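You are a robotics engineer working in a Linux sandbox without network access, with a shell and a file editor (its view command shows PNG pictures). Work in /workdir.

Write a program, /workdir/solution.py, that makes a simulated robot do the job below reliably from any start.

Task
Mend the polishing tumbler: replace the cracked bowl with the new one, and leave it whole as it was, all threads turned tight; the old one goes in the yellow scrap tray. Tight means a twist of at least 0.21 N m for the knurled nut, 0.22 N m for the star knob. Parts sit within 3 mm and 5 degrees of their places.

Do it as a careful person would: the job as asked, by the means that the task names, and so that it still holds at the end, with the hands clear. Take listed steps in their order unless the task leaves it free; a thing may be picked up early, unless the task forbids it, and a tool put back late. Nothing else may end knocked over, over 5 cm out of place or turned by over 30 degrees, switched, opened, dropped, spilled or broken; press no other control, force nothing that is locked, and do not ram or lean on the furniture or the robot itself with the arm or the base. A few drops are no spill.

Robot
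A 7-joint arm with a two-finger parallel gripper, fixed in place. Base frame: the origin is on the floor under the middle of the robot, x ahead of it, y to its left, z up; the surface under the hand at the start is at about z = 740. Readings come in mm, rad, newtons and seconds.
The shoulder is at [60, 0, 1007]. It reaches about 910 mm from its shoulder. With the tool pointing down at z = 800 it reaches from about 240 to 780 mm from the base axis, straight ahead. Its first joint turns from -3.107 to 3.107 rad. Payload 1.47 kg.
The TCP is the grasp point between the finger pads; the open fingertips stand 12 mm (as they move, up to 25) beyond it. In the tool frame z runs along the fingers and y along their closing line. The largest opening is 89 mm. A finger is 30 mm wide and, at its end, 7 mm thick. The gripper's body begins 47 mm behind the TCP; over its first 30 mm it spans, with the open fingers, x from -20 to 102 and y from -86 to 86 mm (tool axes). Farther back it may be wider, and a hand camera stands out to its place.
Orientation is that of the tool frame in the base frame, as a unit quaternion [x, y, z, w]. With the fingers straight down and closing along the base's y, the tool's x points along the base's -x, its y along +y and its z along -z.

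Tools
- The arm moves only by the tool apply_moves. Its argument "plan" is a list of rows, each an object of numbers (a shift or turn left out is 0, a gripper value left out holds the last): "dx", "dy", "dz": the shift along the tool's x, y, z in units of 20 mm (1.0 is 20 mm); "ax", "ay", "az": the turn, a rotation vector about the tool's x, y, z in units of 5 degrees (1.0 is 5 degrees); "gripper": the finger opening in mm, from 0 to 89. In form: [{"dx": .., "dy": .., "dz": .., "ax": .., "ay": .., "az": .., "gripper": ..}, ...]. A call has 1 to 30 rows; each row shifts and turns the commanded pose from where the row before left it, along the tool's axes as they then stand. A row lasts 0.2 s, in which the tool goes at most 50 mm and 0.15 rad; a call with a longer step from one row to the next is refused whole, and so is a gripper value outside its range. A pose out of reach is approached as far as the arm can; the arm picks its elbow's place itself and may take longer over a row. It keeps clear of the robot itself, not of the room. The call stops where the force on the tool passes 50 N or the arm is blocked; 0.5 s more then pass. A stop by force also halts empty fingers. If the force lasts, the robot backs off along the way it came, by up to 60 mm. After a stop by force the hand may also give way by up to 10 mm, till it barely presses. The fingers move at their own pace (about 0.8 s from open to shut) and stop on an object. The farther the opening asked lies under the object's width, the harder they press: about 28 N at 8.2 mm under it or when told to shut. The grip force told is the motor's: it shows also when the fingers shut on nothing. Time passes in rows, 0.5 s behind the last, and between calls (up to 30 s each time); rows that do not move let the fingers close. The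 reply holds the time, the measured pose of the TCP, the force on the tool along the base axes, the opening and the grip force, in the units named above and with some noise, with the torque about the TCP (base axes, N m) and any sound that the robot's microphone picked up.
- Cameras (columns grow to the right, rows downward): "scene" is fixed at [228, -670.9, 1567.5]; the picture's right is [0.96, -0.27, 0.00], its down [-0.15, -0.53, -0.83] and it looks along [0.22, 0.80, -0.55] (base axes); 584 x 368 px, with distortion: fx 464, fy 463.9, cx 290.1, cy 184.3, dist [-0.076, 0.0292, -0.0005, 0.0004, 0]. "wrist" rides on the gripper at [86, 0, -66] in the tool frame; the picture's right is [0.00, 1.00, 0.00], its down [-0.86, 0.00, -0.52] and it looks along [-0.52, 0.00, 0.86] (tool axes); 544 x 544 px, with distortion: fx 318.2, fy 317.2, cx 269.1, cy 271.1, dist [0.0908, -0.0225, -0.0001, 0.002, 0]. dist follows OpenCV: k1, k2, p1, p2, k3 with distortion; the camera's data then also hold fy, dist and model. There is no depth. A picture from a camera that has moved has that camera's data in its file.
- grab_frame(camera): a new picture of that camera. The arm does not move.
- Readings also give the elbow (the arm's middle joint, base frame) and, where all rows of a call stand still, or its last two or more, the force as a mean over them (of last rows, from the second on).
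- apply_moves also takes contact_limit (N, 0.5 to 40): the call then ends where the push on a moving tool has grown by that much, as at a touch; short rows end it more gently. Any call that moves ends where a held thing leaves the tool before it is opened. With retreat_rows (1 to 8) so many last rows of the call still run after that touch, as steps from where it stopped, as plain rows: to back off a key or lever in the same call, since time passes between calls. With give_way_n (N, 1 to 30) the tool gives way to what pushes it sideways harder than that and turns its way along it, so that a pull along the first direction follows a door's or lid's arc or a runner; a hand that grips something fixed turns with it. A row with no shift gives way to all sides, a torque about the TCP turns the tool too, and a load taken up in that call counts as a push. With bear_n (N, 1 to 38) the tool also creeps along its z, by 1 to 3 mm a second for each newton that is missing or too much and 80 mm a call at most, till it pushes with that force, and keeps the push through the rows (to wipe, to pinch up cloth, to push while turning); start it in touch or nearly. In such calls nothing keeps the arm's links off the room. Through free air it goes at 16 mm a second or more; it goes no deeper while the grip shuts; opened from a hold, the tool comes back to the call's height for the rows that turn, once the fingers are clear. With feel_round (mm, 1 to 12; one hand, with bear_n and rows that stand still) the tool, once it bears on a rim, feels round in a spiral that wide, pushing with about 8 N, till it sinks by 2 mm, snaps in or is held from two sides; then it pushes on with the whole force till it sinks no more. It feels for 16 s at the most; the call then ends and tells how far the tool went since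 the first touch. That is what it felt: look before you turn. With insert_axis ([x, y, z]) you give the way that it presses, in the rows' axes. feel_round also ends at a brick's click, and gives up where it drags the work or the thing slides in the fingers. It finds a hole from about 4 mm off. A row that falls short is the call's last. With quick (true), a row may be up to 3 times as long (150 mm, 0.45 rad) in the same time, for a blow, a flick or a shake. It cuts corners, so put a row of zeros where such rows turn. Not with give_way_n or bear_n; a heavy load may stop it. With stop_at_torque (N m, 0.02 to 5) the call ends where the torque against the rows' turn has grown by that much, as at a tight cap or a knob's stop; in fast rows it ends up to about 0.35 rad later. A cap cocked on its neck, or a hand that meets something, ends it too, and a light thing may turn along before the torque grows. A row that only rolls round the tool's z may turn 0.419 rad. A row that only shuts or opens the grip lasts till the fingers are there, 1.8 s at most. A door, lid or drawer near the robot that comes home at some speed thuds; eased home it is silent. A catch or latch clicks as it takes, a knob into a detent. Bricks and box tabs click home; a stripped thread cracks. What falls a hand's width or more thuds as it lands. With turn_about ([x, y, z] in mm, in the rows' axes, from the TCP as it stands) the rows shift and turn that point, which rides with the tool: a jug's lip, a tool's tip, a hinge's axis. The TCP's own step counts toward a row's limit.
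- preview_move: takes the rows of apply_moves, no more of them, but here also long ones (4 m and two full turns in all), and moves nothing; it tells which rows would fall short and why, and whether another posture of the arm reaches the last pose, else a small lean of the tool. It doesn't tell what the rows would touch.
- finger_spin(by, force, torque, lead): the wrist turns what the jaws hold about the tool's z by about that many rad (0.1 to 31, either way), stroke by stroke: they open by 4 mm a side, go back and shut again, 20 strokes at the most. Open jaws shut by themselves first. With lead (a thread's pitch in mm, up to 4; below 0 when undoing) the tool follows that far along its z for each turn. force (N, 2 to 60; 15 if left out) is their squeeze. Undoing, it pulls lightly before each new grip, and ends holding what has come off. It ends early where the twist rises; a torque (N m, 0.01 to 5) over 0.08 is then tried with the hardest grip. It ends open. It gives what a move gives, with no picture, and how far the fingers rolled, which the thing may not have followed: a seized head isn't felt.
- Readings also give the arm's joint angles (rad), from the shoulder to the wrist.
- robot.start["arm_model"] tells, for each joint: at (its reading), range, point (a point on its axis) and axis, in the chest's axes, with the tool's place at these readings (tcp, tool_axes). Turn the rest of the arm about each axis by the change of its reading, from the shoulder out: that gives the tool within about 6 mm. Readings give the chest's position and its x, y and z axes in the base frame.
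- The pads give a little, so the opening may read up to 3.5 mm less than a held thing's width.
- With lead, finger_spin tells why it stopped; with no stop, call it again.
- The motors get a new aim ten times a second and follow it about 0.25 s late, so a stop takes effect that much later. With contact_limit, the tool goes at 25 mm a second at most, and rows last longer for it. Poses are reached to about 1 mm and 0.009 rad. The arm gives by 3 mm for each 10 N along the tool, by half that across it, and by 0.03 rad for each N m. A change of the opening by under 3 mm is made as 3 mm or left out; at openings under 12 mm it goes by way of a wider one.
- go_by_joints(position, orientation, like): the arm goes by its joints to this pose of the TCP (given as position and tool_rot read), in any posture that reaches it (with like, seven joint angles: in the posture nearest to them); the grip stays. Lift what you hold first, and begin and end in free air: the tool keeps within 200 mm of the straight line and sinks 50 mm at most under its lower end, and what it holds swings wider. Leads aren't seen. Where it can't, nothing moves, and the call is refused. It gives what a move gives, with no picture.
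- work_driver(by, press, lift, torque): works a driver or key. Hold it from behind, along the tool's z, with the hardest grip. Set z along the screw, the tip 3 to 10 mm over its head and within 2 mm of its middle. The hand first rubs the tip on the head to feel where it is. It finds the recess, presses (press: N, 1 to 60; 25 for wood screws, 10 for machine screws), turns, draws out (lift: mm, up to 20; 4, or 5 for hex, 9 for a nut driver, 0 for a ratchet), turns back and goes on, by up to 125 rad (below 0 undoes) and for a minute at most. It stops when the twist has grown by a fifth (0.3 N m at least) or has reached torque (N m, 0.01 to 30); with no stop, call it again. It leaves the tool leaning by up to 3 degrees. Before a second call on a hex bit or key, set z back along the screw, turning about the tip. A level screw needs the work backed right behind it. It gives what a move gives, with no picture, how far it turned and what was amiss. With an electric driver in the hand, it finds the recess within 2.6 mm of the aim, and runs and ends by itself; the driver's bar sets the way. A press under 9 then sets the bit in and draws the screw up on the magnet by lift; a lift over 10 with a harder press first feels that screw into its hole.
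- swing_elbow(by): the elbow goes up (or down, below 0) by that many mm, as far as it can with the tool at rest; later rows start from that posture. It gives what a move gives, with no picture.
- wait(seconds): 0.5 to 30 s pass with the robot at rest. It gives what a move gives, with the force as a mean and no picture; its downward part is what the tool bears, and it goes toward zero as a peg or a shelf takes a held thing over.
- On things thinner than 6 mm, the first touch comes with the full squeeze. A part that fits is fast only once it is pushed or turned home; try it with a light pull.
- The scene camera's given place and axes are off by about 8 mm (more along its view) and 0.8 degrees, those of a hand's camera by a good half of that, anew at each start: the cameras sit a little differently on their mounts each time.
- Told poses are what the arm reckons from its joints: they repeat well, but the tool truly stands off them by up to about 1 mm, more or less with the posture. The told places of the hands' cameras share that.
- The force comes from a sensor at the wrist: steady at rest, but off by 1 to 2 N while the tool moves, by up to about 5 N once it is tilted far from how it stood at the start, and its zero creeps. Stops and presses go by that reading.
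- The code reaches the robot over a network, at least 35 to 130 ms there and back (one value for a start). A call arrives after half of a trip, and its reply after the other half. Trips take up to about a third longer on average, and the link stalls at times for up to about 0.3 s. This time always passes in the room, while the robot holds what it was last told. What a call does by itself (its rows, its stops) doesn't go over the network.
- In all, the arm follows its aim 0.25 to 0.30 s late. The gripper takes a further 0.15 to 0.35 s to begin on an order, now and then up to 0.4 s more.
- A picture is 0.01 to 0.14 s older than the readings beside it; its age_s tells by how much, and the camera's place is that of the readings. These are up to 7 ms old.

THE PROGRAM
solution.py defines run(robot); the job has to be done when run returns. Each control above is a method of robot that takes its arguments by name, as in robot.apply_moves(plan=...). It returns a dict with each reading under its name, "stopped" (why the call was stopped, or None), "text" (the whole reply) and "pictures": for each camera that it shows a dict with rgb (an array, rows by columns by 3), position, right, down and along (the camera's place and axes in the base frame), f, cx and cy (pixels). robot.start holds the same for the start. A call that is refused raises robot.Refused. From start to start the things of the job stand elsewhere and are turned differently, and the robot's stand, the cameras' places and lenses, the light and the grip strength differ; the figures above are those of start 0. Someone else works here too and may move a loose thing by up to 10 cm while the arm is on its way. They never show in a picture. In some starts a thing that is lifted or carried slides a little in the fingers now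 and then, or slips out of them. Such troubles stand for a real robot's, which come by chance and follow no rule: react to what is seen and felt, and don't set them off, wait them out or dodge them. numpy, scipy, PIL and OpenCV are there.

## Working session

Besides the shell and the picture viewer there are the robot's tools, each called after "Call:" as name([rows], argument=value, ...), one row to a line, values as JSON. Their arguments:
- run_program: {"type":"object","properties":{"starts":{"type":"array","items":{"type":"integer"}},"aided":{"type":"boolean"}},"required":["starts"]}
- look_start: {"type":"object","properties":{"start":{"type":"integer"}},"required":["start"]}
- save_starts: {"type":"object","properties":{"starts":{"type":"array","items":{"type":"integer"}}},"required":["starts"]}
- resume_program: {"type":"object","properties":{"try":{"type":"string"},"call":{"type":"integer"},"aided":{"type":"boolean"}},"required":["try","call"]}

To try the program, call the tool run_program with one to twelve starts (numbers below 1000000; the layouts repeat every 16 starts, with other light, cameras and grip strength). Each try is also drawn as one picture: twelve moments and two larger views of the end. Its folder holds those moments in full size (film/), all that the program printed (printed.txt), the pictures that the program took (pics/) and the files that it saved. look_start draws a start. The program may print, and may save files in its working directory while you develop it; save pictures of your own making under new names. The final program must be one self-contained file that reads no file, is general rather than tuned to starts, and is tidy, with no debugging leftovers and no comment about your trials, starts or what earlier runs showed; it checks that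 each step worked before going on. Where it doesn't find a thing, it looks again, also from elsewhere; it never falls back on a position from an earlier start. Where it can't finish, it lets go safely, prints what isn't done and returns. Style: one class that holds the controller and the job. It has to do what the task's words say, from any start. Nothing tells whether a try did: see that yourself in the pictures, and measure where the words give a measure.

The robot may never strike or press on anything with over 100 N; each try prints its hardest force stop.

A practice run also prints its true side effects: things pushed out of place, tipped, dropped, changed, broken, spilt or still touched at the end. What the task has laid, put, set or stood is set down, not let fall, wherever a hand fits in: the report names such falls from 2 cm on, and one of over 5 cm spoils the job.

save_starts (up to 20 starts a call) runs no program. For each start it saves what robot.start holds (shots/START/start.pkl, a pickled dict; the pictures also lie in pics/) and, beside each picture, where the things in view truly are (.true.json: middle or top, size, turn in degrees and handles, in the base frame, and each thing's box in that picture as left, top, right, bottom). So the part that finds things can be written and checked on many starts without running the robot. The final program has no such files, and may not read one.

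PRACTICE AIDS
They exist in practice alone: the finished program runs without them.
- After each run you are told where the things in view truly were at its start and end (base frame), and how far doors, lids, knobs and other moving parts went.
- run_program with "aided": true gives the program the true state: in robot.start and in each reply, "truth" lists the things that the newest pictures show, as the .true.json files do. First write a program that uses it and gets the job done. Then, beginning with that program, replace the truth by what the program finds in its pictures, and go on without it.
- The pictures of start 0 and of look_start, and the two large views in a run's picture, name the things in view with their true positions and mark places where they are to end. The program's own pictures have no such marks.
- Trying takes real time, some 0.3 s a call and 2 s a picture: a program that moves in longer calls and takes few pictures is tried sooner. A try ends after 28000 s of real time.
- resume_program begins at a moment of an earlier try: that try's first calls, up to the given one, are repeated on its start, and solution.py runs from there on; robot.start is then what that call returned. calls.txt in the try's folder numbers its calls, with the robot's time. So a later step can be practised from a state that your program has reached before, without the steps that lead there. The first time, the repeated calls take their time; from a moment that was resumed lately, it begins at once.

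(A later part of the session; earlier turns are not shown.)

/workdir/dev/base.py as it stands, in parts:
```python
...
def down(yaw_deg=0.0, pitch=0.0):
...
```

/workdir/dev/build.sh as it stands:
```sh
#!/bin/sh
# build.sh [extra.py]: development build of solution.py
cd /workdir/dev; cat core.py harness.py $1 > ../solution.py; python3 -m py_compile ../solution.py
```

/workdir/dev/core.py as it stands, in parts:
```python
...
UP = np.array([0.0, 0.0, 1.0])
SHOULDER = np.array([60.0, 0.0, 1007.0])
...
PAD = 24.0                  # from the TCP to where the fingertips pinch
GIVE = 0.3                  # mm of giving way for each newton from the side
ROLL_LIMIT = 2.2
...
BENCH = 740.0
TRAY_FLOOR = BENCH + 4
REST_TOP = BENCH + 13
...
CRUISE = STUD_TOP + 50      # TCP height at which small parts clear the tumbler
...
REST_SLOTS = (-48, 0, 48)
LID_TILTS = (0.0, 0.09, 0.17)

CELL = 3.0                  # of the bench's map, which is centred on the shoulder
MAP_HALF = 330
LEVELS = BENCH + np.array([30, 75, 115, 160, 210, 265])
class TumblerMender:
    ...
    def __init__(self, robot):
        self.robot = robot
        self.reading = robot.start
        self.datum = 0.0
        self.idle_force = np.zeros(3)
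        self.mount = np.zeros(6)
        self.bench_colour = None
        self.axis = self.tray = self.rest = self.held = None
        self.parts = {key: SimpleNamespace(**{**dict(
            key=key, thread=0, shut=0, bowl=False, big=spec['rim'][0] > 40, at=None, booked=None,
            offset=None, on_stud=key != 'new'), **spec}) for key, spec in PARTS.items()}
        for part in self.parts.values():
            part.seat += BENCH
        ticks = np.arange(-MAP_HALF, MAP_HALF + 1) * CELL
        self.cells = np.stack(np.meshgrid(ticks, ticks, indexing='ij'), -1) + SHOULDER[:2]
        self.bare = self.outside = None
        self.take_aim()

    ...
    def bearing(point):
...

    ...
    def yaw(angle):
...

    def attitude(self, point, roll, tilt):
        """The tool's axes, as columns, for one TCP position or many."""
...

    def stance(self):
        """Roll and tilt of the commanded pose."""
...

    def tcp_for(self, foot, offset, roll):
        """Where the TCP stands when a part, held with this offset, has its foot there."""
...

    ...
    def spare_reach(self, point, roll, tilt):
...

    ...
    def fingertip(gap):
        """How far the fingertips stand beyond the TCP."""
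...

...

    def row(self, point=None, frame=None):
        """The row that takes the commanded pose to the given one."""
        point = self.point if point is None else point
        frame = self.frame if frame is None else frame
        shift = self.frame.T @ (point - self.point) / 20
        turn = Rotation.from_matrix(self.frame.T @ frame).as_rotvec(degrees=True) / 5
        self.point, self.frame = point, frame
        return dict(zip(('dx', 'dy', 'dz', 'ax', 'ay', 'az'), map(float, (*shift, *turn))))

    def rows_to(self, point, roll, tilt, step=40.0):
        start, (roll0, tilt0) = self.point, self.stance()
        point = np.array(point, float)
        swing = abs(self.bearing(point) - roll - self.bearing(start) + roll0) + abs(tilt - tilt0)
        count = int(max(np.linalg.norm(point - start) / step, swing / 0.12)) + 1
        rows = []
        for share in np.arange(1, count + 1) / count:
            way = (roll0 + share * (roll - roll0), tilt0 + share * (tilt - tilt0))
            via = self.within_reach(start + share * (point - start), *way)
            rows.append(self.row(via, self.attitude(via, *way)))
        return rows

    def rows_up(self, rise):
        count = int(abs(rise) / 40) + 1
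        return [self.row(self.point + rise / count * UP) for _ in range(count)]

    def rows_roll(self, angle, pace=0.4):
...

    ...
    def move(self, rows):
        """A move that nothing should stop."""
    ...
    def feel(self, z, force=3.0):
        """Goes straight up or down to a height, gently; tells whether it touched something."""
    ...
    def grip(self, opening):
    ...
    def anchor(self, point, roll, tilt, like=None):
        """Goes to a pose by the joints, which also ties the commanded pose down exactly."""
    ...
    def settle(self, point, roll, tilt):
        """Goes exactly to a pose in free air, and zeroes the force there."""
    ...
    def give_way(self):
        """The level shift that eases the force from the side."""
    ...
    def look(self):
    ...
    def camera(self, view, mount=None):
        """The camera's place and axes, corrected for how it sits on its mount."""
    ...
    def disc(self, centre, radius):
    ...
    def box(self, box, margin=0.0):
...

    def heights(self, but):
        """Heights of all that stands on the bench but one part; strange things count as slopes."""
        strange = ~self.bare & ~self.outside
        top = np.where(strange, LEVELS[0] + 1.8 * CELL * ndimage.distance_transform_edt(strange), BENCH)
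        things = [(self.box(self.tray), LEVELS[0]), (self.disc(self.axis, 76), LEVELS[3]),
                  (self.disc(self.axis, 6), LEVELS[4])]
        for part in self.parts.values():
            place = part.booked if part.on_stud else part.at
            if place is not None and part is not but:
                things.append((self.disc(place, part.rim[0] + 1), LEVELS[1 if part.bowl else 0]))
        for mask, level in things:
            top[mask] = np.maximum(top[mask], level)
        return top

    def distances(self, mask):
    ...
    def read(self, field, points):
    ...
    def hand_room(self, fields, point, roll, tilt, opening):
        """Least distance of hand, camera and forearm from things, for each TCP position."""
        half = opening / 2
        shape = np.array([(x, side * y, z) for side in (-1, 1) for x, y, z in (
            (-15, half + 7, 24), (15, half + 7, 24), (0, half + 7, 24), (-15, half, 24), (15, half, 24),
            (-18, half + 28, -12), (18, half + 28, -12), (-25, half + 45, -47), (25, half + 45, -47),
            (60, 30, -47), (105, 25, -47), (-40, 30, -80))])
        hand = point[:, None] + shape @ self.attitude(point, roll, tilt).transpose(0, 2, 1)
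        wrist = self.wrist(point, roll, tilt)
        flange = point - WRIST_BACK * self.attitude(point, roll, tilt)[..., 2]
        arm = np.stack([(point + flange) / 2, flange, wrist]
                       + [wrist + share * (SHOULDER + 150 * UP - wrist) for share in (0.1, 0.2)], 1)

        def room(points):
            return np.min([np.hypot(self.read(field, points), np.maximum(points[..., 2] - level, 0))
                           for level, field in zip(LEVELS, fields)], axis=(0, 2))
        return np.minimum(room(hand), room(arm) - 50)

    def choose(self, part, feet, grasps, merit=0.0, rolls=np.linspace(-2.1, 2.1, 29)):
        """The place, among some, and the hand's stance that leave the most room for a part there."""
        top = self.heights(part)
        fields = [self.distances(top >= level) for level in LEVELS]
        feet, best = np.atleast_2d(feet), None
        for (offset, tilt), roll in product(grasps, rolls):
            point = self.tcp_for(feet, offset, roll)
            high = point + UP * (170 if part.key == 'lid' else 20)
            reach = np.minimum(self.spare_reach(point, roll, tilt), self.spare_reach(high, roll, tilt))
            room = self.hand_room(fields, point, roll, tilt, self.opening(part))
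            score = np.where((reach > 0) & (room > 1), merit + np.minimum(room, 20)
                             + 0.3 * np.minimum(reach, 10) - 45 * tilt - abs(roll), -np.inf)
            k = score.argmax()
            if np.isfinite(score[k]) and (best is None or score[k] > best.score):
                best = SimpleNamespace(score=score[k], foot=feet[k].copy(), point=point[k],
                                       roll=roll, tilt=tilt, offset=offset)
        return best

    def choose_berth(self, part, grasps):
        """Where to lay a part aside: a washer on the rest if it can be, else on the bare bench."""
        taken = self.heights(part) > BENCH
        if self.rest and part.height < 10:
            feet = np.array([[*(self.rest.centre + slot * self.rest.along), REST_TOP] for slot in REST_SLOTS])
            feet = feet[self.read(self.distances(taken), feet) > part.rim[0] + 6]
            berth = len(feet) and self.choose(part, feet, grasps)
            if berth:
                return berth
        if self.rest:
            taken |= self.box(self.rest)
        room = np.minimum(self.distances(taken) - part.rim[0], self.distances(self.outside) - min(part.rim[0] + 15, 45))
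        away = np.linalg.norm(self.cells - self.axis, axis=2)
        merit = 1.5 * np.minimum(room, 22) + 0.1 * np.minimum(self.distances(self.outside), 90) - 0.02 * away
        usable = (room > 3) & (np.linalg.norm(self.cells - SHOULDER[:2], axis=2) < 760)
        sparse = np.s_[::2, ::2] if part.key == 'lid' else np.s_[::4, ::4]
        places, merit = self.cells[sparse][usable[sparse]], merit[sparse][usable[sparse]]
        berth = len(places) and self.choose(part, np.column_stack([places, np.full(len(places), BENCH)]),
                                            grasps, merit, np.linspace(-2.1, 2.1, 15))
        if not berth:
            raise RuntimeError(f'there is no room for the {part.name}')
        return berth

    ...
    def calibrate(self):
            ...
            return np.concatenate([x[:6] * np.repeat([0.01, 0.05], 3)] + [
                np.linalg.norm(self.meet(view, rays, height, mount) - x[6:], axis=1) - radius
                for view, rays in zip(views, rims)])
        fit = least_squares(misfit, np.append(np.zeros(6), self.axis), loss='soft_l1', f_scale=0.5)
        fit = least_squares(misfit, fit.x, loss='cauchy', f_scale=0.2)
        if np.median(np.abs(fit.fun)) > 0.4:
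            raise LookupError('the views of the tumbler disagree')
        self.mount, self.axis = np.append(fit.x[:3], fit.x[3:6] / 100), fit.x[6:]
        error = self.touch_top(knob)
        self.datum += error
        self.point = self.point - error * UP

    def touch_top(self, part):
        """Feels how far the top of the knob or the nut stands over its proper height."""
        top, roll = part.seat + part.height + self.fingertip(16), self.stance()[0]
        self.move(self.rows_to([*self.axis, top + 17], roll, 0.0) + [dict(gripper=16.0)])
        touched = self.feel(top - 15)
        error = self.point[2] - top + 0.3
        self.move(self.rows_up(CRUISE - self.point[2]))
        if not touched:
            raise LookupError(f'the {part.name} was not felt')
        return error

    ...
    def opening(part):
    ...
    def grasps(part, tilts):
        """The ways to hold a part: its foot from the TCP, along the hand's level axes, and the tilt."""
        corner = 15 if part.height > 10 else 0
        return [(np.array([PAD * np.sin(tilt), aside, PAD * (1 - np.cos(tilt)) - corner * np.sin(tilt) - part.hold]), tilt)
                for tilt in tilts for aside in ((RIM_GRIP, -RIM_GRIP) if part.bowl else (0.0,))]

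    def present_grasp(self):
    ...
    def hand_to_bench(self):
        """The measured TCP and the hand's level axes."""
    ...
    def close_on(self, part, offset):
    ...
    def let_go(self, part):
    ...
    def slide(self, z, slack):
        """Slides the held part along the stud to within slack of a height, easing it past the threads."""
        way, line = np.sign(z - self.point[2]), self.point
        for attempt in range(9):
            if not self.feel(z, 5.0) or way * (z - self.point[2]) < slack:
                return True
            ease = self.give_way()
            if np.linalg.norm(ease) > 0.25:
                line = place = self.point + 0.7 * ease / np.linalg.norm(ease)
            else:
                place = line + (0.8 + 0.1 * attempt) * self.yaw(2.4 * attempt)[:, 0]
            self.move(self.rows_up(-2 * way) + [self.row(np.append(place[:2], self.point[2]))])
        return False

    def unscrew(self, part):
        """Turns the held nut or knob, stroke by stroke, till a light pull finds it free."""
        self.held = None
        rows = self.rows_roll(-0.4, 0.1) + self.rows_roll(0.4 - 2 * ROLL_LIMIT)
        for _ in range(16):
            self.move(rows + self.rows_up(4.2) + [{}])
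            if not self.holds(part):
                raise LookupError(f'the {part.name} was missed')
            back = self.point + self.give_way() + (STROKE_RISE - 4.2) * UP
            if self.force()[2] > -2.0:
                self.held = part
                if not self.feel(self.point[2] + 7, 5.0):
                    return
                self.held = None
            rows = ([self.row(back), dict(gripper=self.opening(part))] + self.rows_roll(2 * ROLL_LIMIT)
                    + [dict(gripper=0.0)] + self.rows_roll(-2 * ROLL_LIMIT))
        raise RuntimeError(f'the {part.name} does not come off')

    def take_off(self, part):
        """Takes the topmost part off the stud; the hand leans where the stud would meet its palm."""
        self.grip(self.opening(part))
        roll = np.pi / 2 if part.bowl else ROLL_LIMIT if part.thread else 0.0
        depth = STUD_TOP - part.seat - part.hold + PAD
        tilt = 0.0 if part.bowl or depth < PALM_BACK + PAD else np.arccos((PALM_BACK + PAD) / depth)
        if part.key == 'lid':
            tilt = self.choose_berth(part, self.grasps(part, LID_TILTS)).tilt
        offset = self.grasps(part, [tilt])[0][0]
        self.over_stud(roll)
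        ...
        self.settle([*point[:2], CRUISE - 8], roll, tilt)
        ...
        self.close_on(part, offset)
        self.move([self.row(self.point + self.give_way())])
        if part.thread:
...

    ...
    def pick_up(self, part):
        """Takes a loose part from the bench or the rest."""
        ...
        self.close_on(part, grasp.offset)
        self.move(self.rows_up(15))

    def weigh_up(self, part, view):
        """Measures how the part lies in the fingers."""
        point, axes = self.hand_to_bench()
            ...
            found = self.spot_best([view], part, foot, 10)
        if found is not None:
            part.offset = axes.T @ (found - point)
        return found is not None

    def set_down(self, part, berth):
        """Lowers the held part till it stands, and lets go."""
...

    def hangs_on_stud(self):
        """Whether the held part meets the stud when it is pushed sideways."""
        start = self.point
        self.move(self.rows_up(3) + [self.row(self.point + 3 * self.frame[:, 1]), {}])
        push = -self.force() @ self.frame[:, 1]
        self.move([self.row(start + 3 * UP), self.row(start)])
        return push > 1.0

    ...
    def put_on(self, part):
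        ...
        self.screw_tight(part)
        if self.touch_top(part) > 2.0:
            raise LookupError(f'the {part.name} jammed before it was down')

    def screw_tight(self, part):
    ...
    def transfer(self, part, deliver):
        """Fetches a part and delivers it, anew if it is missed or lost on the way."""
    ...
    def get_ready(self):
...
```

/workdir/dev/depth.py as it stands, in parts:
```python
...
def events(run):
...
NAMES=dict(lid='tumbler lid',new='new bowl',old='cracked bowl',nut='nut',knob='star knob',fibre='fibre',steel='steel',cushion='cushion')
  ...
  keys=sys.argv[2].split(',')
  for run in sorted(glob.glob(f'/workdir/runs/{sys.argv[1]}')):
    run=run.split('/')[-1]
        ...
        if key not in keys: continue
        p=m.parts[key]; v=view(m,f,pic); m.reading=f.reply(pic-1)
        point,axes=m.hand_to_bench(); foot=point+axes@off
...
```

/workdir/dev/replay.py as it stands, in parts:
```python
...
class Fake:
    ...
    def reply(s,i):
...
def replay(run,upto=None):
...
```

```bash
cd /workdir/dev; sed -i 's/m.reading=f.reply(pic-1)/m.reading=f.reply(pic-2)/' depth.py; python3 depth.py '014_start*' new,lid 2>&1 | cut -c1-190
```

```text
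start16 77 lid [ -0.13   0.8  -38.  ] | sc0.75 n114 med0.14 [  0.4   0.5 -38. ] | true [  0.9   0.1 -38.2] tilt 0
start16 170 new [  0.6   71.95 -76.  ] | sc0.33 n61 med0.20 [ -3.5  75.8 -79.5] | sc0.32 n61 med0.20 [  2.4  70.9 -74.4] | true [ -0.1  72.5 -76.4] tilt 1
start16 262 lid [ -0.24  -0.56 -38.  ] | sc0.75 n114 med0.11 [  0.1  -1.  -37.7] | true [ -0.1  -0.2 -37.9] tilt 0
start16 285 lid [  6.11   0.16 -38.  ] | sc0.75 n111 med0.09 [ -1.1  -0.6 -44.1] | true [ -0.9  -0.5 -44. ] tilt 0
start16 308 lid [  4.95   0.06 -38.  ] | sc0.74 n102 med0.15 [ -0.5  -0.2 -43.8] | true [ -0.4   0.  -44.2] tilt 1
start16 331 lid [  5.1   0.3 -38. ] | sc0.58 n110 med0.30 [ -0.6  -0.1 -43.7] | true [ -0.5   0.1 -44.1] tilt 2
start16 352 lid [  0.07  -0.46 -38.  ] | sc0.74 n115 med0.06 [  0.8  -0.7 -37.4] | true [  1.5   0.3 -37. ] tilt 0
start17 78 lid [ -0.06  -0.95 -38.  ] | sc0.75 n110 med0.08 [ -0.7  -0.9 -38.5] | true [ -0.3   0.4 -39. ] tilt 0
start17 170 new [  1.91  72.6  -76.  ] | sc0.38 n47 med0.21 [  0.   74.6 -79.2] | sc0.38 n60 med0.17 [  2.7  71.9 -75.4] | true [  1.1  73.1 -76.8] tilt 1
start17 257 lid [  0.4  -1.2 -38. ] | sc0.79 n112 med0.08 [  0.3  -1.1 -38. ] | true [  0.5  -0.5 -37.8] tilt 0
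start18 78 lid [  1.78   1.07 -39.25] | sc0.78 n115 med0.13 [  2.1   0.8 -39.3] | true [  1.5   0.3 -39.1] tilt 0
start18 170 new [ -0.45 -74.58 -76.  ] | sc0.36 n60 med0.14 [ -3.7 -77.3 -78.3] | sc0.37 n60 med0.15 [  2.3 -72.  -73.5] | true [  1.  -73.1 -75.2] tilt 0
start18 253 lid [  4.7    0.94 -40.24] | sc0.76 n117 med0.07 [  4.2   0.9 -40.3] | true [  3.4   0.5 -40. ] tilt 0
start19 77 lid [  0.19  -0.3  -38.  ] | sc0.75 n111 med0.07 [ -0.3  -0.2 -38.5] | true [  0.3  -0.  -38. ] tilt 0
start19 170 new [  1.31  71.79 -76.  ] | sc0.38 n47 med0.12 [ -3.8  76.6 -80.5] | sc0.38 n53 med0.15 [  2.3  71.5 -75.4] | true [ -0.3  72.9 -77. ] tilt 1
start19 253 lid [  0.09  -0.09 -38.  ] | sc0.73 n108 med0.10 [ -0.3  -0.5 -38.4] | true [  0.    0.1 -38.9] tilt 0
start20 77 lid [  1.33   1.04 -38.  ] | sc0.75 n113 med0.07 [  1.3   1.1 -38.2] | true [  0.9  -0.6 -38.4] tilt 0
start20 179 new [ 1.000e-02  7.278e+01 -7.600e+01] | sc0.34 n48 med0.18 [ -6.4  77.8 -82.3] | sc0.33 n48 med0.29 [  2.4  69.5 -74.8] | true [  0.5  73.2 -76.9] tilt 1
start21 78 lid [  4.69   0.09 -40.19] | sc0.72 n113 med0.05 [  3.7  -0.  -41.5] | true [  3.4   0.3 -41.2] tilt 0
start23 77 lid [  0.27  -0.05 -38.  ] | sc0.74 n106 med0.16 [  0.3  -0.6 -38.4] | true [  0.9  -0.3 -38.4] tilt 0
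start23 169 new [  0.71  72.85 -76.  ] | sc0.33 n45 med0.28 [ -5.3  77.6 -81.2] | sc0.33 n45 med0.22 [  0.7  72.3 -76.1] | true [  2.   72.2 -75.7] tilt 1
start23 252 lid [ -0.79   0.42 -38.  ] | sc0.75 n109 med0.09 [  0.    0.  -37.4] | true [  0.5  -0.5 -38.2] tilt 0
start24 78 lid [  0.79  -0.18 -38.  ] | sc0.74 n116 med0.07 [  0.4  -0.4 -38.4] | true [  1.    0.3 -38.6] tilt 0
start24 170 new [  4.03  70.06 -76.  ] | sc0.36 n61 med0.38 [ -1.6  73.1 -82.3] | sc0.36 n63 med0.26 [  2.7  71.8 -78.2] | true [  0.4  72.2 -79.7] tilt 1
start24 193 new [  4.38  69.52 -76.  ] | sc0.36 n48 med0.17 [  0.   73.4 -80.4] | sc0.37 n62 med0.21 [  5.7  68.5 -75.9] | true [ -0.4  72.1 -80.8] tilt 0
start24 216 new [  4.5  68.8 -76. ] | sc0.36 n63 med0.53 [ -2.   72.2 -82.1] | sc0.36 n61 med0.26 [  1.8  71.7 -79.6] | true [ -0.3  72.1 -81.5] tilt 1
start24 239 new [  5.65  66.89 -76.  ] | sc0.33 n57 med0.60 [  7.4  70.  -81.6] | sc0.38 n60 med0.40 [ -2.   67.1 -81.8] | true [  0.   71.8 -82.6] tilt 2
start24 259 new [  0.25  72.87 -76.  ] | sc0.36 n57 med0.23 [ -1.4  73.7 -78.1] | sc0.35 n60 med0.15 [  1.9  71.3 -74.5] | true [  0.2  71.7 -76.5] tilt 0
start24 342 lid [ -1.41  -0.4  -38.  ] | sc0.69 n112 med0.14 [ -0.2  -0.8 -37.5] | true [ -0.4   0.  -37.9] tilt 0
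start26 77 lid [  4.15   0.62 -40.19] | sc0.74 n117 med0.12 [  4.6   0.5 -40.3] | true [  3.9   0.2 -39.7] tilt 0
start26 171 new [  6.39  74.32 -79.68] | sc0.29 n46 med0.15 [  5.7  74.2 -78.1] | sc0.30 n70 med0.69 [ 11.   68.7 -85.5] | true [  6.4  72.5 -79. ] tilt 0
start26 255 lid [  4.29   0.55 -40.24] | sc0.76 n113 med0.07 [  4.2   0.4 -40.4] | true [  3.7   0.2 -40.2] tilt 0
start27 78 lid [  0.24   0.61 -38.  ] | sc0.77 n110 med0.13 [ -0.2   0.4 -38. ] | true [ -0.7  -0.5 -38.8] tilt 0
start27 171 new [  4.51  74.78 -80.23] | sc0.35 n44 med0.12 [  4.9  74.  -80.5] | sc0.35 n42 med0.47 [  6.6  68.7 -77.8] | true [  5.4  73.5 -79. ] tilt 1
start27 254 lid [  1.14   0.96 -38.  ] | sc0.77 n116 med0.05 [  0.7   0.9 -38.2] | true [ -0.3   0.1 -38.7] tilt 0
start29 77 lid [  0.55  -0.82 -38.  ] | sc0.72 n114 med0.11 [ -0.3  -0.6 -38.8] | true [ -0.5   0.1 -38.8] tilt 0
start29 170 new [  0.83  71.94 -76.  ] | sc0.38 n55 med0.17 [ -4.7  75.8 -80.8] | sc0.38 n64 med0.13 [  1.5  70.9 -75.5] | true [ -0.2  72.4 -75.8] tilt 0
start29 254 lid [  0.39  -0.64 -38.  ] | sc0.77 n117 med0.09 [  0.2  -0.7 -38.5] | true [  0.4  -0.  -38.8] tilt 0
start30 77 lid [ -0.17   0.17 -38.  ] | sc0.74 n112 med0.19 [  1.2   0.6 -37.4] | true [  2.5  -0.  -38.5] tilt 0
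start30 169 new [ -0.33  71.64 -76.  ] | sc0.37 n53 med0.55 [ -3.   71.2 -78.7] | sc0.36 n56 med0.45 [  2.6  66.3 -73.6] | true [ -0.2  72.5 -77. ] tilt 1
start30 264 lid [ -1.68  -1.12 -38.  ] | sc0.74 n108 med0.16 [ -0.4  -0.7 -37.5] | true [  0.6  -1.  -38.1] tilt 0
```

```bash
cd /workdir/dev; cat > depth2.py <<'EOF'
from depth import *
import collections
R=collections.defaultdict(list)
for run in sorted(glob.glob(f'/workdir/runs/{sys.argv[1]}')):
    run=run.split('/')[-1]
    for m,f,pic,key,ok,off in events(run):
        p=m.parts[key]; m.reading=f.reply(pic-2); point,axes=m.hand_to_bench()
        if point[2]<960 or p.big: continue
        t=[t for t in f.calls[pic-1][2].get('truth') or [] if NAMES[key] in t['name'] and 'centre' in t]
        if not t: continue
        t=t[0]; to=axes.T@(np.array([*t['centre'][:2],t['centre'][2]-p.height/2])-point)
        R[key].append([*off[:2],*to[:2],to[2]+p.hold])
for k,v in R.items():
    v=np.array(v); print(k,len(v),'meas x %.2f±%.2f y %.2f±%.2f | true x %.2f±%.2f y %.2f±%.2f z %.2f±%.2f | meas-true x %.2f±%.2f y %.2f±%.2f'%tuple(np.array([[c.mean(),c.std()] for c in (*v.T,v[:,0]-v[:,2],v[:,1]-v[:,3])]).ravel()))
EOF
python3 depth2.py '014_start*'
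```

```text
cushion 11 meas x 0.23±0.54 y 0.19±0.90 | true x -0.42±0.65 y -0.21±0.20 z -0.09±0.54 | meas-true x 0.65±0.73 y 0.40±0.90
steel 11 meas x -0.51±0.62 y 0.01±0.83 | true x 0.01±0.83 y -0.12±0.41 z 0.27±0.42 | meas-true x -0.52±0.95 y 0.13±0.80
nut 15 meas x 0.14±1.73 y -0.02±0.43 | true x 0.22±0.97 y 0.05±0.46 z -0.26±1.13 | meas-true x -0.07±1.03 y -0.07±0.66
fibre 10 meas x -0.09±0.71 y 0.07±0.47 | true x 0.31±1.00 y -0.11±0.33 z -0.01±0.37 | meas-true x -0.40±1.07 y 0.18±0.69
knob 10 meas x -0.11±0.97 y 0.05±0.51 | true x 0.40±0.84 y 0.10±0.51 z -0.07±0.32 | meas-true x -0.51±0.69 y -0.05±0.53
```

```bash
cd /workdir/dev; cp core.py core_v2.py; cat > /tmp/p1.py <<'EOF'
import re
s=open('core.py').read()
def sub(a,b,n=1):
    global s
    assert s.count(a)==n,(s.count(a),a)
    s=s.replace(a,b)
sub('''    def row(self, point=None, frame=None):
        """The row that takes the commanded pose to the given one."""
        point = self.point if point is None else point
        frame = self.frame if frame is None else frame
        shift = self.frame.T @ (point - self.point) / 20
        turn = Rotation.from_matrix(self.frame.T @ frame).as_rotvec(degrees=True) / 5
        self.point, self.frame = point, frame
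        return dict(zip(('dx', 'dy', 'dz', 'ax', 'ay', 'az'), map(float, (*shift, *turn))))
''','''    def rows(self, point, frame=None):
        """The rows that take the commanded pose straight to the given one."""
        frame = self.frame if frame is None else frame
        shift, turn = point - self.point, Rotation.from_matrix(self.frame.T @ frame).as_rotvec()
        count = int(max(np.linalg.norm(shift) / 42, np.linalg.norm(turn) / 0.14)) + 1
        rows = []
        for share in np.arange(count) / count:
            axes = self.frame @ Rotation.from_rotvec(share * turn).as_matrix()
            step = np.append(axes.T @ shift / 20, np.degrees(turn) / 5) / count
            rows.append(dict(zip(('dx', 'dy', 'dz', 'ax', 'ay', 'az'), step.tolist())))
        self.point, self.frame = point, frame
        return rows
''')
sub("            rows.append(self.row(via, self.attitude(via, *way)))","            rows += self.rows(via, self.attitude(via, *way))")
sub('''        count = int(abs(rise) / 40) + 1
        return [self.row(self.point + rise / count * UP) for _ in range(count)]
''','''        return self.rows(self.point + rise * UP)
''')
sub("self.move(self.rows_up(-2 * way) + [self.row(np.append(place[:2], self.point[2]))])","self.move(self.rows_up(-2 * way) + self.rows(np.append(place[:2], self.point[2])))")
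sub("rows = ([self.row(back), dict(gripper=self.opening(part))] + self.rows_roll(2 * ROLL_LIMIT)","rows = (self.rows(back) + [dict(gripper=self.opening(part))] + self.rows_roll(2 * ROLL_LIMIT)")
sub("self.move([self.row(self.point + self.give_way())])","self.move(self.rows(self.point + self.give_way()))")
sub("self.move(self.rows_up(3) + [self.row(self.point + 3 * self.frame[:, 1]), {}])","self.move(self.rows_up(3) + self.rows(self.point + 3 * self.frame[:, 1]) + [{}])")
sub("self.move([self.row(start + 3 * UP), self.row(start)])","self.move(self.rows(start + 3 * UP) + self.rows(start))")
assert 'self.row(' not in s

# heights with a floor
sub('''    def heights(self, but):
        """Heights of all that stands on the bench but one part; strange things count as slopes."""
''','''    def heights(self, but, floor):
        """Heights of all that rises over a floor, but for one part; strange things count as slopes."""
''')
sub('''        things = [(self.box(self.tray), LEVELS[0]), (self.disc(self.axis, 76), LEVELS[3]),
                  (self.disc(self.axis, 6), LEVELS[4])]
''','''        tray = self.box(self.tray) & ~(self.box(self.tray, -9) & (floor == TRAY_FLOOR))
        things = [(tray, LEVELS[0]), (self.disc(self.axis, 76), LEVELS[3]),
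                  (self.disc(self.axis, 22 if self.parts['lid'].on_stud else 6), LEVELS[4])]
        if self.rest and floor < REST_TOP:
            things.append((self.box(self.rest), LEVELS[0]))
''')
sub('''            top[mask] = np.maximum(top[mask], level)
        return top
''','''            top[mask] = np.maximum(top[mask], level)
        return np.where(top > floor, top, BENCH)
''')
sub('''    def choose(self, part, feet, grasps, merit=0.0, rolls=np.linspace(-2.1, 2.1, 29)):
        """The place, among some, and the hand's stance that leave the most room for a part there."""
        top = self.heights(part)
        fields = [self.distances(top >= level) for level in LEVELS]
        feet, best = np.atleast_2d(feet), None
''','''    def choose(self, part, feet, grasps, merit=0.0, rolls=np.linspace(-2.1, 2.1, 29), sweep=()):
        """The place, among some, and the hand's stance that leave the most room for a part there."""
        feet, best = np.atleast_2d(feet), None
        top = self.heights(part, feet[0, 2])
        fields = [self.distances(top >= level) for level in LEVELS]
''')
sub('''            reach = np.minimum(self.spare_reach(point, roll, tilt), self.spare_reach(high, roll, tilt))
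            room = self.hand_room(fields, point, roll, tilt, self.opening(part))
''','''            tilts = (tilt, *sweep)
            reach = np.min([self.spare_reach(at, roll, lean) for at, lean in product((point, high), tilts)], 0)
            room = np.min([self.hand_room(fields, point, roll, lean, self.opening(part)) for lean in tilts], 0)
''')
sub('''    def choose_berth(self, part, grasps):
        """Where to lay a part aside: a washer on the rest if it can be, else on the bare bench."""
        taken = self.heights(part) > BENCH
        if self.rest and part.height < 10:
''','''    def choose_berth(self, part, grasps, sweep=()):
        """Where to lay a part aside: a washer on the rest if it can be, else on the bare bench."""
        if self.rest and part.height < 10:
            taken = self.heights(part, REST_TOP) > BENCH
''')
sub('''        if self.rest:
            taken |= self.box(self.rest)
        room =''','''        taken = self.heights(part, BENCH) > BENCH
        room =''')
sub('''        berth = len(places) and self.choose(part, np.column_stack([places, np.full(len(places), BENCH)]),
                                            grasps, merit, np.linspace(-2.1, 2.1, 15))
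''','''        feet = np.column_stack([places, np.full(len(places), BENCH)])
        rolls = np.linspace(-0.6, 0.6, 5) if sweep else np.linspace(-2.1, 2.1, 15)
        berth = len(feet) and self.choose(part, feet, grasps, merit, rolls, sweep)
''')
# touch_top anywhere
sub('''        error = self.touch_top(knob)
''','''        error = self.touch_top(knob, np.append(self.axis, knob.seat))
''')
sub('''    def touch_top(self, part):
        """Feels how far the top of the knob or the nut stands over its proper height."""
        top, roll = part.seat + part.height + self.fingertip(16), self.stance()[0]
        self.move(self.rows_to([*self.axis, top + 17], roll, 0.0) + [dict(gripper=16.0)])
        touched = self.feel(top - 15)
        error = self.point[2] - top + 0.3
        self.move(self.rows_up(CRUISE - self.point[2]))
''','''    def touch_top(self, part, foot):
        """Feels how far the top of the knob or the nut, beside its collar, stands over its proper height."""
        top = foot[2] + part.height + self.fingertip(21)
        self.move(self.rows_to([*foot[:2], top + 20], self.stance()[0], 0.0) + [dict(gripper=21.0)])
        touched = self.feel(top - 12)
        error = self.point[2] - top + 0.3
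        self.move(self.rows_up(top + 25 - self.point[2]))
''')
sub('''        if self.touch_top(part) > 2.0:
            raise LookupError(f'the {part.name} jammed before it was down')
''','''        self.move(self.rows_up(15))
        if self.touch_top(part, np.append(self.axis, part.seat)) > 2.0:
            raise LookupError(f'the {part.name} jammed before it was down')
''')
# weigh_up
sub('''        """Measures how the part lies in the fingers."""''','''        """Measures how the part lies in the fingers; one that has slid down seems nearer to the camera."""''')
sub('''        if found is not None:
            part.offset = axes.T @ (found - point)
        return found is not None
''','''        if found is not None:
            sight = found + part.bore[1] * UP - self.camera(view)[0]
            slid = sight * ((foot - found)[:2] @ sight[:2]) / (sight[:2] @ sight[:2] + 15 ** 2)
            part.offset = axes.T @ (found + slid * (part.big or slid[2] < -3) - point)
''')
# toppling
sub('''    def hangs_on_stud(self):''','''    def topple(self, part, berth, middle):
        """Gives the nut or the knob a quarter turn about the closing line; its middle is that high."""
        first, last = TOPPLE_TILTS
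        depth = PAD - 3
        aside = (middle - 1.5 - (PAD - depth) * np.cos(first)) / np.sin(first) - FINGER_HALF
        offsets = [np.array([aside * np.cos(tilt) + depth * np.sin(tilt), 0,
                             -PAD * np.cos(tilt) - FINGER_HALF * abs(np.sin(tilt)) - 2]) for tilt in TOPPLE_TILTS]
        take, leave = (self.tcp_for(berth.foot, offset, berth.roll) for offset in offsets)
        self.grip(self.opening(part))
        self.move(self.rows_to(take + 40 * UP, berth.roll, first))
        self.settle(take + 15 * UP, berth.roll, first)
        self.feel(take[2])
        self.close_on(part, offsets[0])
        self.move(self.rows_up(20) + self.rows_to(leave + 18 * UP, berth.roll, last))
        self.feel(leave[2] - 6)
        self.let_go(part)
        self.move(self.rows_up(45))

    def set_upright(self, part):
        """Sets the held nut or knob on a free place and turns it over till it lies collar down."""
        berth = self.choose_berth(part, self.present_grasp(), TOPPLE_TILTS)
        if not self.set_down(part, berth):
            raise LookupError(f'the {part.name} could not be set down')
        for _ in range(5):
            excess = self.touch_top(part, berth.foot)
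            if abs(excess) < 2:
                part.fallen = False
                return
            self.topple(part, berth, part.rim[0] if excess > 0 else (part.height + excess) / 2)
        raise LookupError(f'the {part.name} does not stand upright')

    def hangs_on_stud(self):''')
sub('''LID_TILTS = (0.0, 0.09, 0.17)
''','''LID_TILTS = (0.0, 0.09, 0.17)
TOPPLE_TILTS = (np.pi / 3, -np.pi / 6)
''')
sub('''GIVE = 0.3 ''','''FINGER_HALF = 15.0
GIVE = 0.3 ''')
sub("corner = 15 if part.height > 10 else 0","corner = FINGER_HALF if part.height > 10 else 0")
sub("offset=None, on_stud=key != 'new')","offset=None, fallen=False, on_stud=key != 'new')")
open('core.py','w').write(s)
EOF
python3 /tmp/p1.py && cat > x_flip.py <<'EOF'

def job(m):
    m.get_ready()
    for k in ('knob','fibre','lid','nut'): m.transfer(m.parts[k], m.lay_aside)
    for k in ('knob','nut'):
        p=m.parts[k]
        m.pick_up(p)
        berth=m.choose_berth(p,m.present_grasp(),TOPPLE_TILTS)
        m.set_down(p,berth)
        print(k,'berth',berth.foot,berth.roll)
        for q in range(4):
            try: ex=m.touch_top(p,berth.foot)
            except LookupError as e: print(e); ex=5
            print(k,q,'excess',ex)
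            m.grip(m.opening(p))
            for dx,z in ((0,BENCH+72),(-86,BENCH+110),(-120,BENCH+290)):
                m.move(m.rows_to(np.append(berth.foot[:2]+dx*m.yaw(m.bearing(berth.foot)-berth.roll)[:2,0],z),berth.roll,0.0)); m.look()
            m.move(m.rows_to(berth.foot+80*UP,berth.roll,0.0))
            m.topple(p,berth,p.rim[0] if q%2 else 6.5)
        print(k,'excess',m.touch_top(p,berth.foot)); m.look()
EOF
./build.sh x_flip.py; cat > /tmp/t.py <<'EOF'
import sys; sys.path.insert(0,'/workdir/dev')
from replay import *
import re
# is there a turning spot in every layout, with all parts laid aside?
for run in sorted(glob.glob('/workdir/runs/013_start*')+glob.glob('/workdir/runs/012_start1[2-5]')):
    run=run.split('/')[-1]
    m,f,lines,g=replay(run,48)
    if m.bare is None: print(run,'no map',lines[-1]); continue
    lid=m.parts['lid']; lid.booked=m.choose_berth(lid,m.grasps(lid,g['LID_TILTS'])).foot
    for k in g['STACK']:
        p=m.parts[k]; p.at=m.choose_berth(p,m.grasps(p,g['LID_TILTS'] if k=='lid' else [0.0])).foot; p.on_stud=False; p.booked=None
    p=m.parts['knob']
    try: b=m.choose_berth(p,m.grasps(p,[0.0]),g['TOPPLE_TILTS']); print(run,b.foot,round(b.roll,2),round(b.score,1),'r',round(np.hypot(b.foot[0]-60,b.foot[1])))
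    except RuntimeError as e: print(run,e)
EOF
python3 /tmp/t.py
```

```text
Stopped: a move was stopped: the arm fell short. Not done: take off the star knob, take off the fibre washer, take off the lid, take off the knurled nut, take off the steel washer, take off the rubber cushion, scrap the cracked bowl, fit the new bowl, fit the rubber cushion, fit the steel washer, fit the knurled nut, fit the lid, fit the fibre washer, fit the star knob.
012_start12 no map at 4: apply_moves
Stopped: a move was stopped: the arm fell short. Not done: take off the star knob, take off the fibre washer, take off the lid, take off the knurled nut, take off the steel washer, take off the rubber cushion, scrap the cracked bowl, fit the new bowl, fit the rubber cushion, fit the steel washer, fit the knurled nut, fit the lid, fit the fibre washer, fit the star knob.
012_start13 no map at 4: apply_moves
Stopped: a move was stopped: the arm fell short. Not done: take off the star knob, take off the fibre washer, take off the lid, take off the knurled nut, take off the steel washer, take off the rubber cushion, scrap the cracked bowl, fit the new bowl, fit the rubber cushion, fit the steel washer, fit the knurled nut, fit the lid, fit the fibre washer, fit the star knob.
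012_start14 no map at 4: apply_moves
Stopped: a move was stopped: the arm fell short. Not done: take off the star knob, take off the fibre washer, take off the lid, take off the knurled nut, take off the steel washer, take off the rubber cushion, scrap the cracked bowl, fit the new bowl, fit the rubber cushion, fit the steel washer, fit the knurled nut, fit the lid, fit the fibre washer, fit the star knob.
012_start15 no map at 4: apply_moves
013_start0 [366. 222. 740.] -0.6 44.1 r 378
013_start1 [414. 234. 740.] 0.3 40.1 r 424
013_start10 there is no room for the star knob
013_start11 there is no room for the star knob
013_start2 [342. 174. 740.] -0.6 12.2 r 331
013_start3 [570. 294. 740.] -0.6 41.2 r 589
Stopped: a move was stopped: the arm fell short. Not done: take off the star knob, take off the fibre washer, take off the lid, take off the knurled nut, take off the steel washer, take off the rubber cushion, scrap the cracked bowl, fit the new bowl, fit the rubber cushion, fit the steel washer, fit the knurled nut, fit the lid, fit the fibre washer, fit the star knob.
013_start4 no map  feel (1046.00,8.00) -> True err [-5.8, -228.3, 0.0]
013_start5 [342. 234. 740.] 0.0 8.6 r 366
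013_start6 [306. 282. 740.] 0.6 37.4 r 374
013_start7 [642. 138. 740.] 0.6 33.9 r 598
013_start8 [354. 486. 740.] 0.0 36.6 r 568
013_start9 [318. 510. 740.] -0.6 39.2 r 572
```

```bash
cd /workdir/dev; cat > /tmp/p2.py <<'EOF'
s=open('core.py').read()
def sub(a,b,n=1):
    global s
    assert s.count(a)==n,(s.count(a),a)
    s=s.replace(a,b)
sub('''        rolls = np.linspace(-0.6, 0.6, 5) if sweep else np.linspace(-2.1, 2.1, 15)
        berth = len(feet) and self.choose(part, feet, grasps, merit, rolls, sweep)
''','''        berth = len(feet) and self.choose(part, feet, grasps, merit, np.linspace(-2.1, 2.1, 15), sweep)
''')
sub('''        return np.minimum(room(hand), room(arm) - 50)
''','''        from_base = np.linalg.norm(flange[:, :2] - SHOULDER[:2], axis=1) - 230
        return np.min([room(hand), room(arm) - 50, from_base], 0)
''')
open('core.py','w').write(s)
EOF
python3 /tmp/p2.py; sed -i "s#sorted(glob.glob('/workdir/runs/013_start\*')+glob.glob('/workdir/runs/012_start1\[2-5\]'))#sorted(glob.glob('/workdir/runs/014_start*')+glob.glob('/workdir/runs/013_start[2569]'))#" /tmp/t.py; python3 /tmp/t.py | cut -c1-100
cat > x_prev.py <<'EOF'

def job(m):
    m.anchor(np.append(SHOULDER[:2] + 490 * m.yaw(np.radians(0))[:2, 0], BENCH + 400), 0.0, 0.0, like=[0.0, 0.1, 0.0, 1.2, 0.0, 1.6, 0.0])
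    p0,f0=m.point.copy(),m.frame.copy()
    for r in (330,400,470,550,630,700):
        out=[]
        for roll in (0,0.6,1.2,1.8,2.1):
            s=''
            for tilt in TOPPLE_TILTS:
                m.point,m.frame=p0.copy(),f0.copy()
                P=np.array([60+r,0,BENCH+28.])
                if m.spare_reach(P,roll,tilt)<0: s+='-'; continue
                rows=m.rows_to(P+40*UP,roll,0.0,step=80)
                m.point,m.frame=p0.copy(),f0.copy()
                def big(point,frame):
                    row=np.append(m.frame.T@(point-m.point)/20,Rotation.from_matrix(m.frame.T@frame).as_rotvec(degrees=True)/5); m.point,m.frame=point,frame
                    return dict(zip(('dx','dy','dz','ax','ay','az'),row.tolist()))
                rows=[big(P+40*UP,m.attitude(P,roll,0.0)),big(P,m.attitude(P,roll,tilt))]
                t=m.robot._r.preview_move(plan=rows)['text']
                if r==470 and roll in (0,1.8): print(t[:300])
                s+='x' if 'short' in t and 'no row' not in t.lower() else 'o'
            out.append(s)
        print(r,out)
EOF
./build.sh x_prev.py
```

```text
013_start2 [354. 414. 740.] -1.2 33.6 r 508
013_start5 there is no room for the star knob
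013_start6 [354. 294. 740.] 1.8 42.0 r 416
013_start9 [318. 510. 740.] -0.6 39.2 r 572
Stopped: a move was stopped: the arm fell short. Not done: take off the star knob, take off the fibr
014_start16 [366. 222. 740.] -1.2 43.4 r 378
014_start17 [414. 222. 740.] -1.5 37.2 r 418
014_start18 [354. 414. 740.] -1.2 28.8 r 508
014_start19 [570. 294. 740.] -0.6 41.2 r 589
014_start20 [738.  54. 740.] -1.5 41.3 r 680
014_start21 there is no room for the star knob
014_start23 [318. 318. 740.] -1.5 39.2 r 409
014_start24 [714.  42. 740.] -1.5 37.8 r 655
014_start26 [354. 606. 740.] 1.5 35.4 r 674
014_start27 [678. 282. 740.] -1.5 53.6 r 679
014_start29 [618. 198. 740.] -1.2 43.9 r 592
014_start30 [306. 342. 740.] -1.2 38.4 r 421
```

Call:
run_program(starts=[0], aided=true)

```text
start 0: the program ran to its end; ended at 6 s after 52 calls; force stops 0; side effects: none; picture: runs/015_start0/film.png
truly, at the start (base frame, mm): tumbler base middle [509.0, 336.0, 843.0], turned -91.0 degrees; new bowl middle [489.0, 541.0, 775.0], turned -52.0 degrees; tumbler lid middle [509.0, 336.0, 907.0], turned -91.0 degrees; red fibre washer middle [509.0, 336.0, 928.0], turned -91.0 degrees; star knob middle [509.0, 336.0, 941.0], turned -91.0 degrees; cracked bowl middle [509.0, 336.0, 860.0], turned -91.0 degrees; yellow scrap tray top [560.0, 126.0, 744.0], turned 92.0 degrees; ribbed washer rest middle [388.0, 110.0, 746.0], turned -90.0 degrees
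truly, at the end (base frame, mm): tumbler base middle [509.0, 336.0, 843.0], turned -91.0 degrees; new bowl middle [489.0, 541.0, 775.0], turned -52.0 degrees; tumbler lid middle [509.0, 336.0, 907.0], turned -91.0 degrees; red fibre washer middle [509.0, 336.0, 928.0], turned -91.0 degrees; star knob middle [509.0, 336.0, 941.0], turned -91.0 degrees; cracked bowl middle [509.0, 336.0, 860.0], turned -91.0 degrees; yellow scrap tray top [560.0, 126.0, 744.0], turned 92.0 degrees; yellow scrap tray middle [560.0, 126.0, 752.0], turned -88.0 degrees; ribbed washer rest middle [388.0, 110.0, 746.0], turned -90.0 degrees
330 ['xo', 'oo', 'oo', 'oo', 'oo']
400 ['oo', 'oo', 'oo', 'oo', 'oo']
every row is in reach
every row is in reach
every row is in reach
every row is in reach
470 ['oo', 'oo', 'oo', 'oo', 'oo']
550 ['oo', 'oo', 'oo', 'oo', 'oo']
630 ['o-', 'o-', 'oo', '-o', '-o']
700 ['o-', 'o-', 'o-', '-o', '-o']
t 3.2 calls 1
```

```bash
cd /workdir/dev; ./build.sh x_flip.py
```

```text
(no output)
```

Call:
run_program(starts=[0], aided=true)

```text
start 0: the program ran to its end; ended at 537 s after 314 calls; force stops 0; side effects: none; picture: runs/016_start0/film.png
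truly, at the start (base frame, mm): tumbler base middle [509.0, 336.0, 843.0], turned -91.0 degrees; new bowl middle [489.0, 541.0, 775.0], turned -52.0 degrees; tumbler lid middle [509.0, 336.0, 907.0], turned -91.0 degrees; red fibre washer middle [509.0, 336.0, 928.0], turned -91.0 degrees; star knob middle [509.0, 336.0, 941.0], turned -91.0 degrees; cracked bowl middle [509.0, 336.0, 860.0], turned -91.0 degrees; yellow scrap tray top [560.0, 126.0, 744.0], turned 92.0 degrees; ribbed washer rest middle [388.0, 110.0, 746.0], turned -90.0 degrees
truly, at the end (base frame, mm): tumbler base middle [513.0, 332.0, 843.0], turned -87.0 degrees; new bowl middle [489.0, 541.0, 775.0], turned -52.0 degrees; rubber cushion middle [513.0, 333.0, 875.0], turned 29.0 degrees; thick steel washer middle [512.0, 333.0, 881.0], turned 24.0 degrees; tumbler lid middle [366.0, 421.0, 758.0], turned -23.0 degrees; red fibre washer middle [389.0, 62.0, 756.0], turned -118.0 degrees; knurled nut middle [357.0, 281.0, 748.0], turned -17.0 degrees; star knob middle [369.0, 219.0, 750.0], turned -25.0 degrees; cracked bowl middle [512.0, 333.0, 860.0], turned 58.0 degrees; yellow scrap tray top [562.0, 125.0, 744.0], turned 92.0 degrees; ribbed washer rest middle [388.0, 110.0, 746.0], turned -90.0 degrees; yellow scrap tray middle [562.0, 125.0, 752.0], turned -88.0 degrees; tumbler leaflet middle [799.0, 307.0, 873.0], turned -86.0 degrees
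knob berth [366. 222. 740.] -1.8
knob 0 excess 0.1000000000000682
knob 1 excess 16.8
knob 2 excess -6.499999999999955
knob 3 excess 13.600000000000069
knob excess 0.19999999999997725
nut berth [354. 282. 740.] -1.8
nut 0 excess 0.1000000000000682
nut 1 excess 5.400000000000023
nut 2 excess -4.899999999999932
nut 3 excess 9.900000000000023
nut excess 0.1000000000000682
t 536.7 calls 314
```

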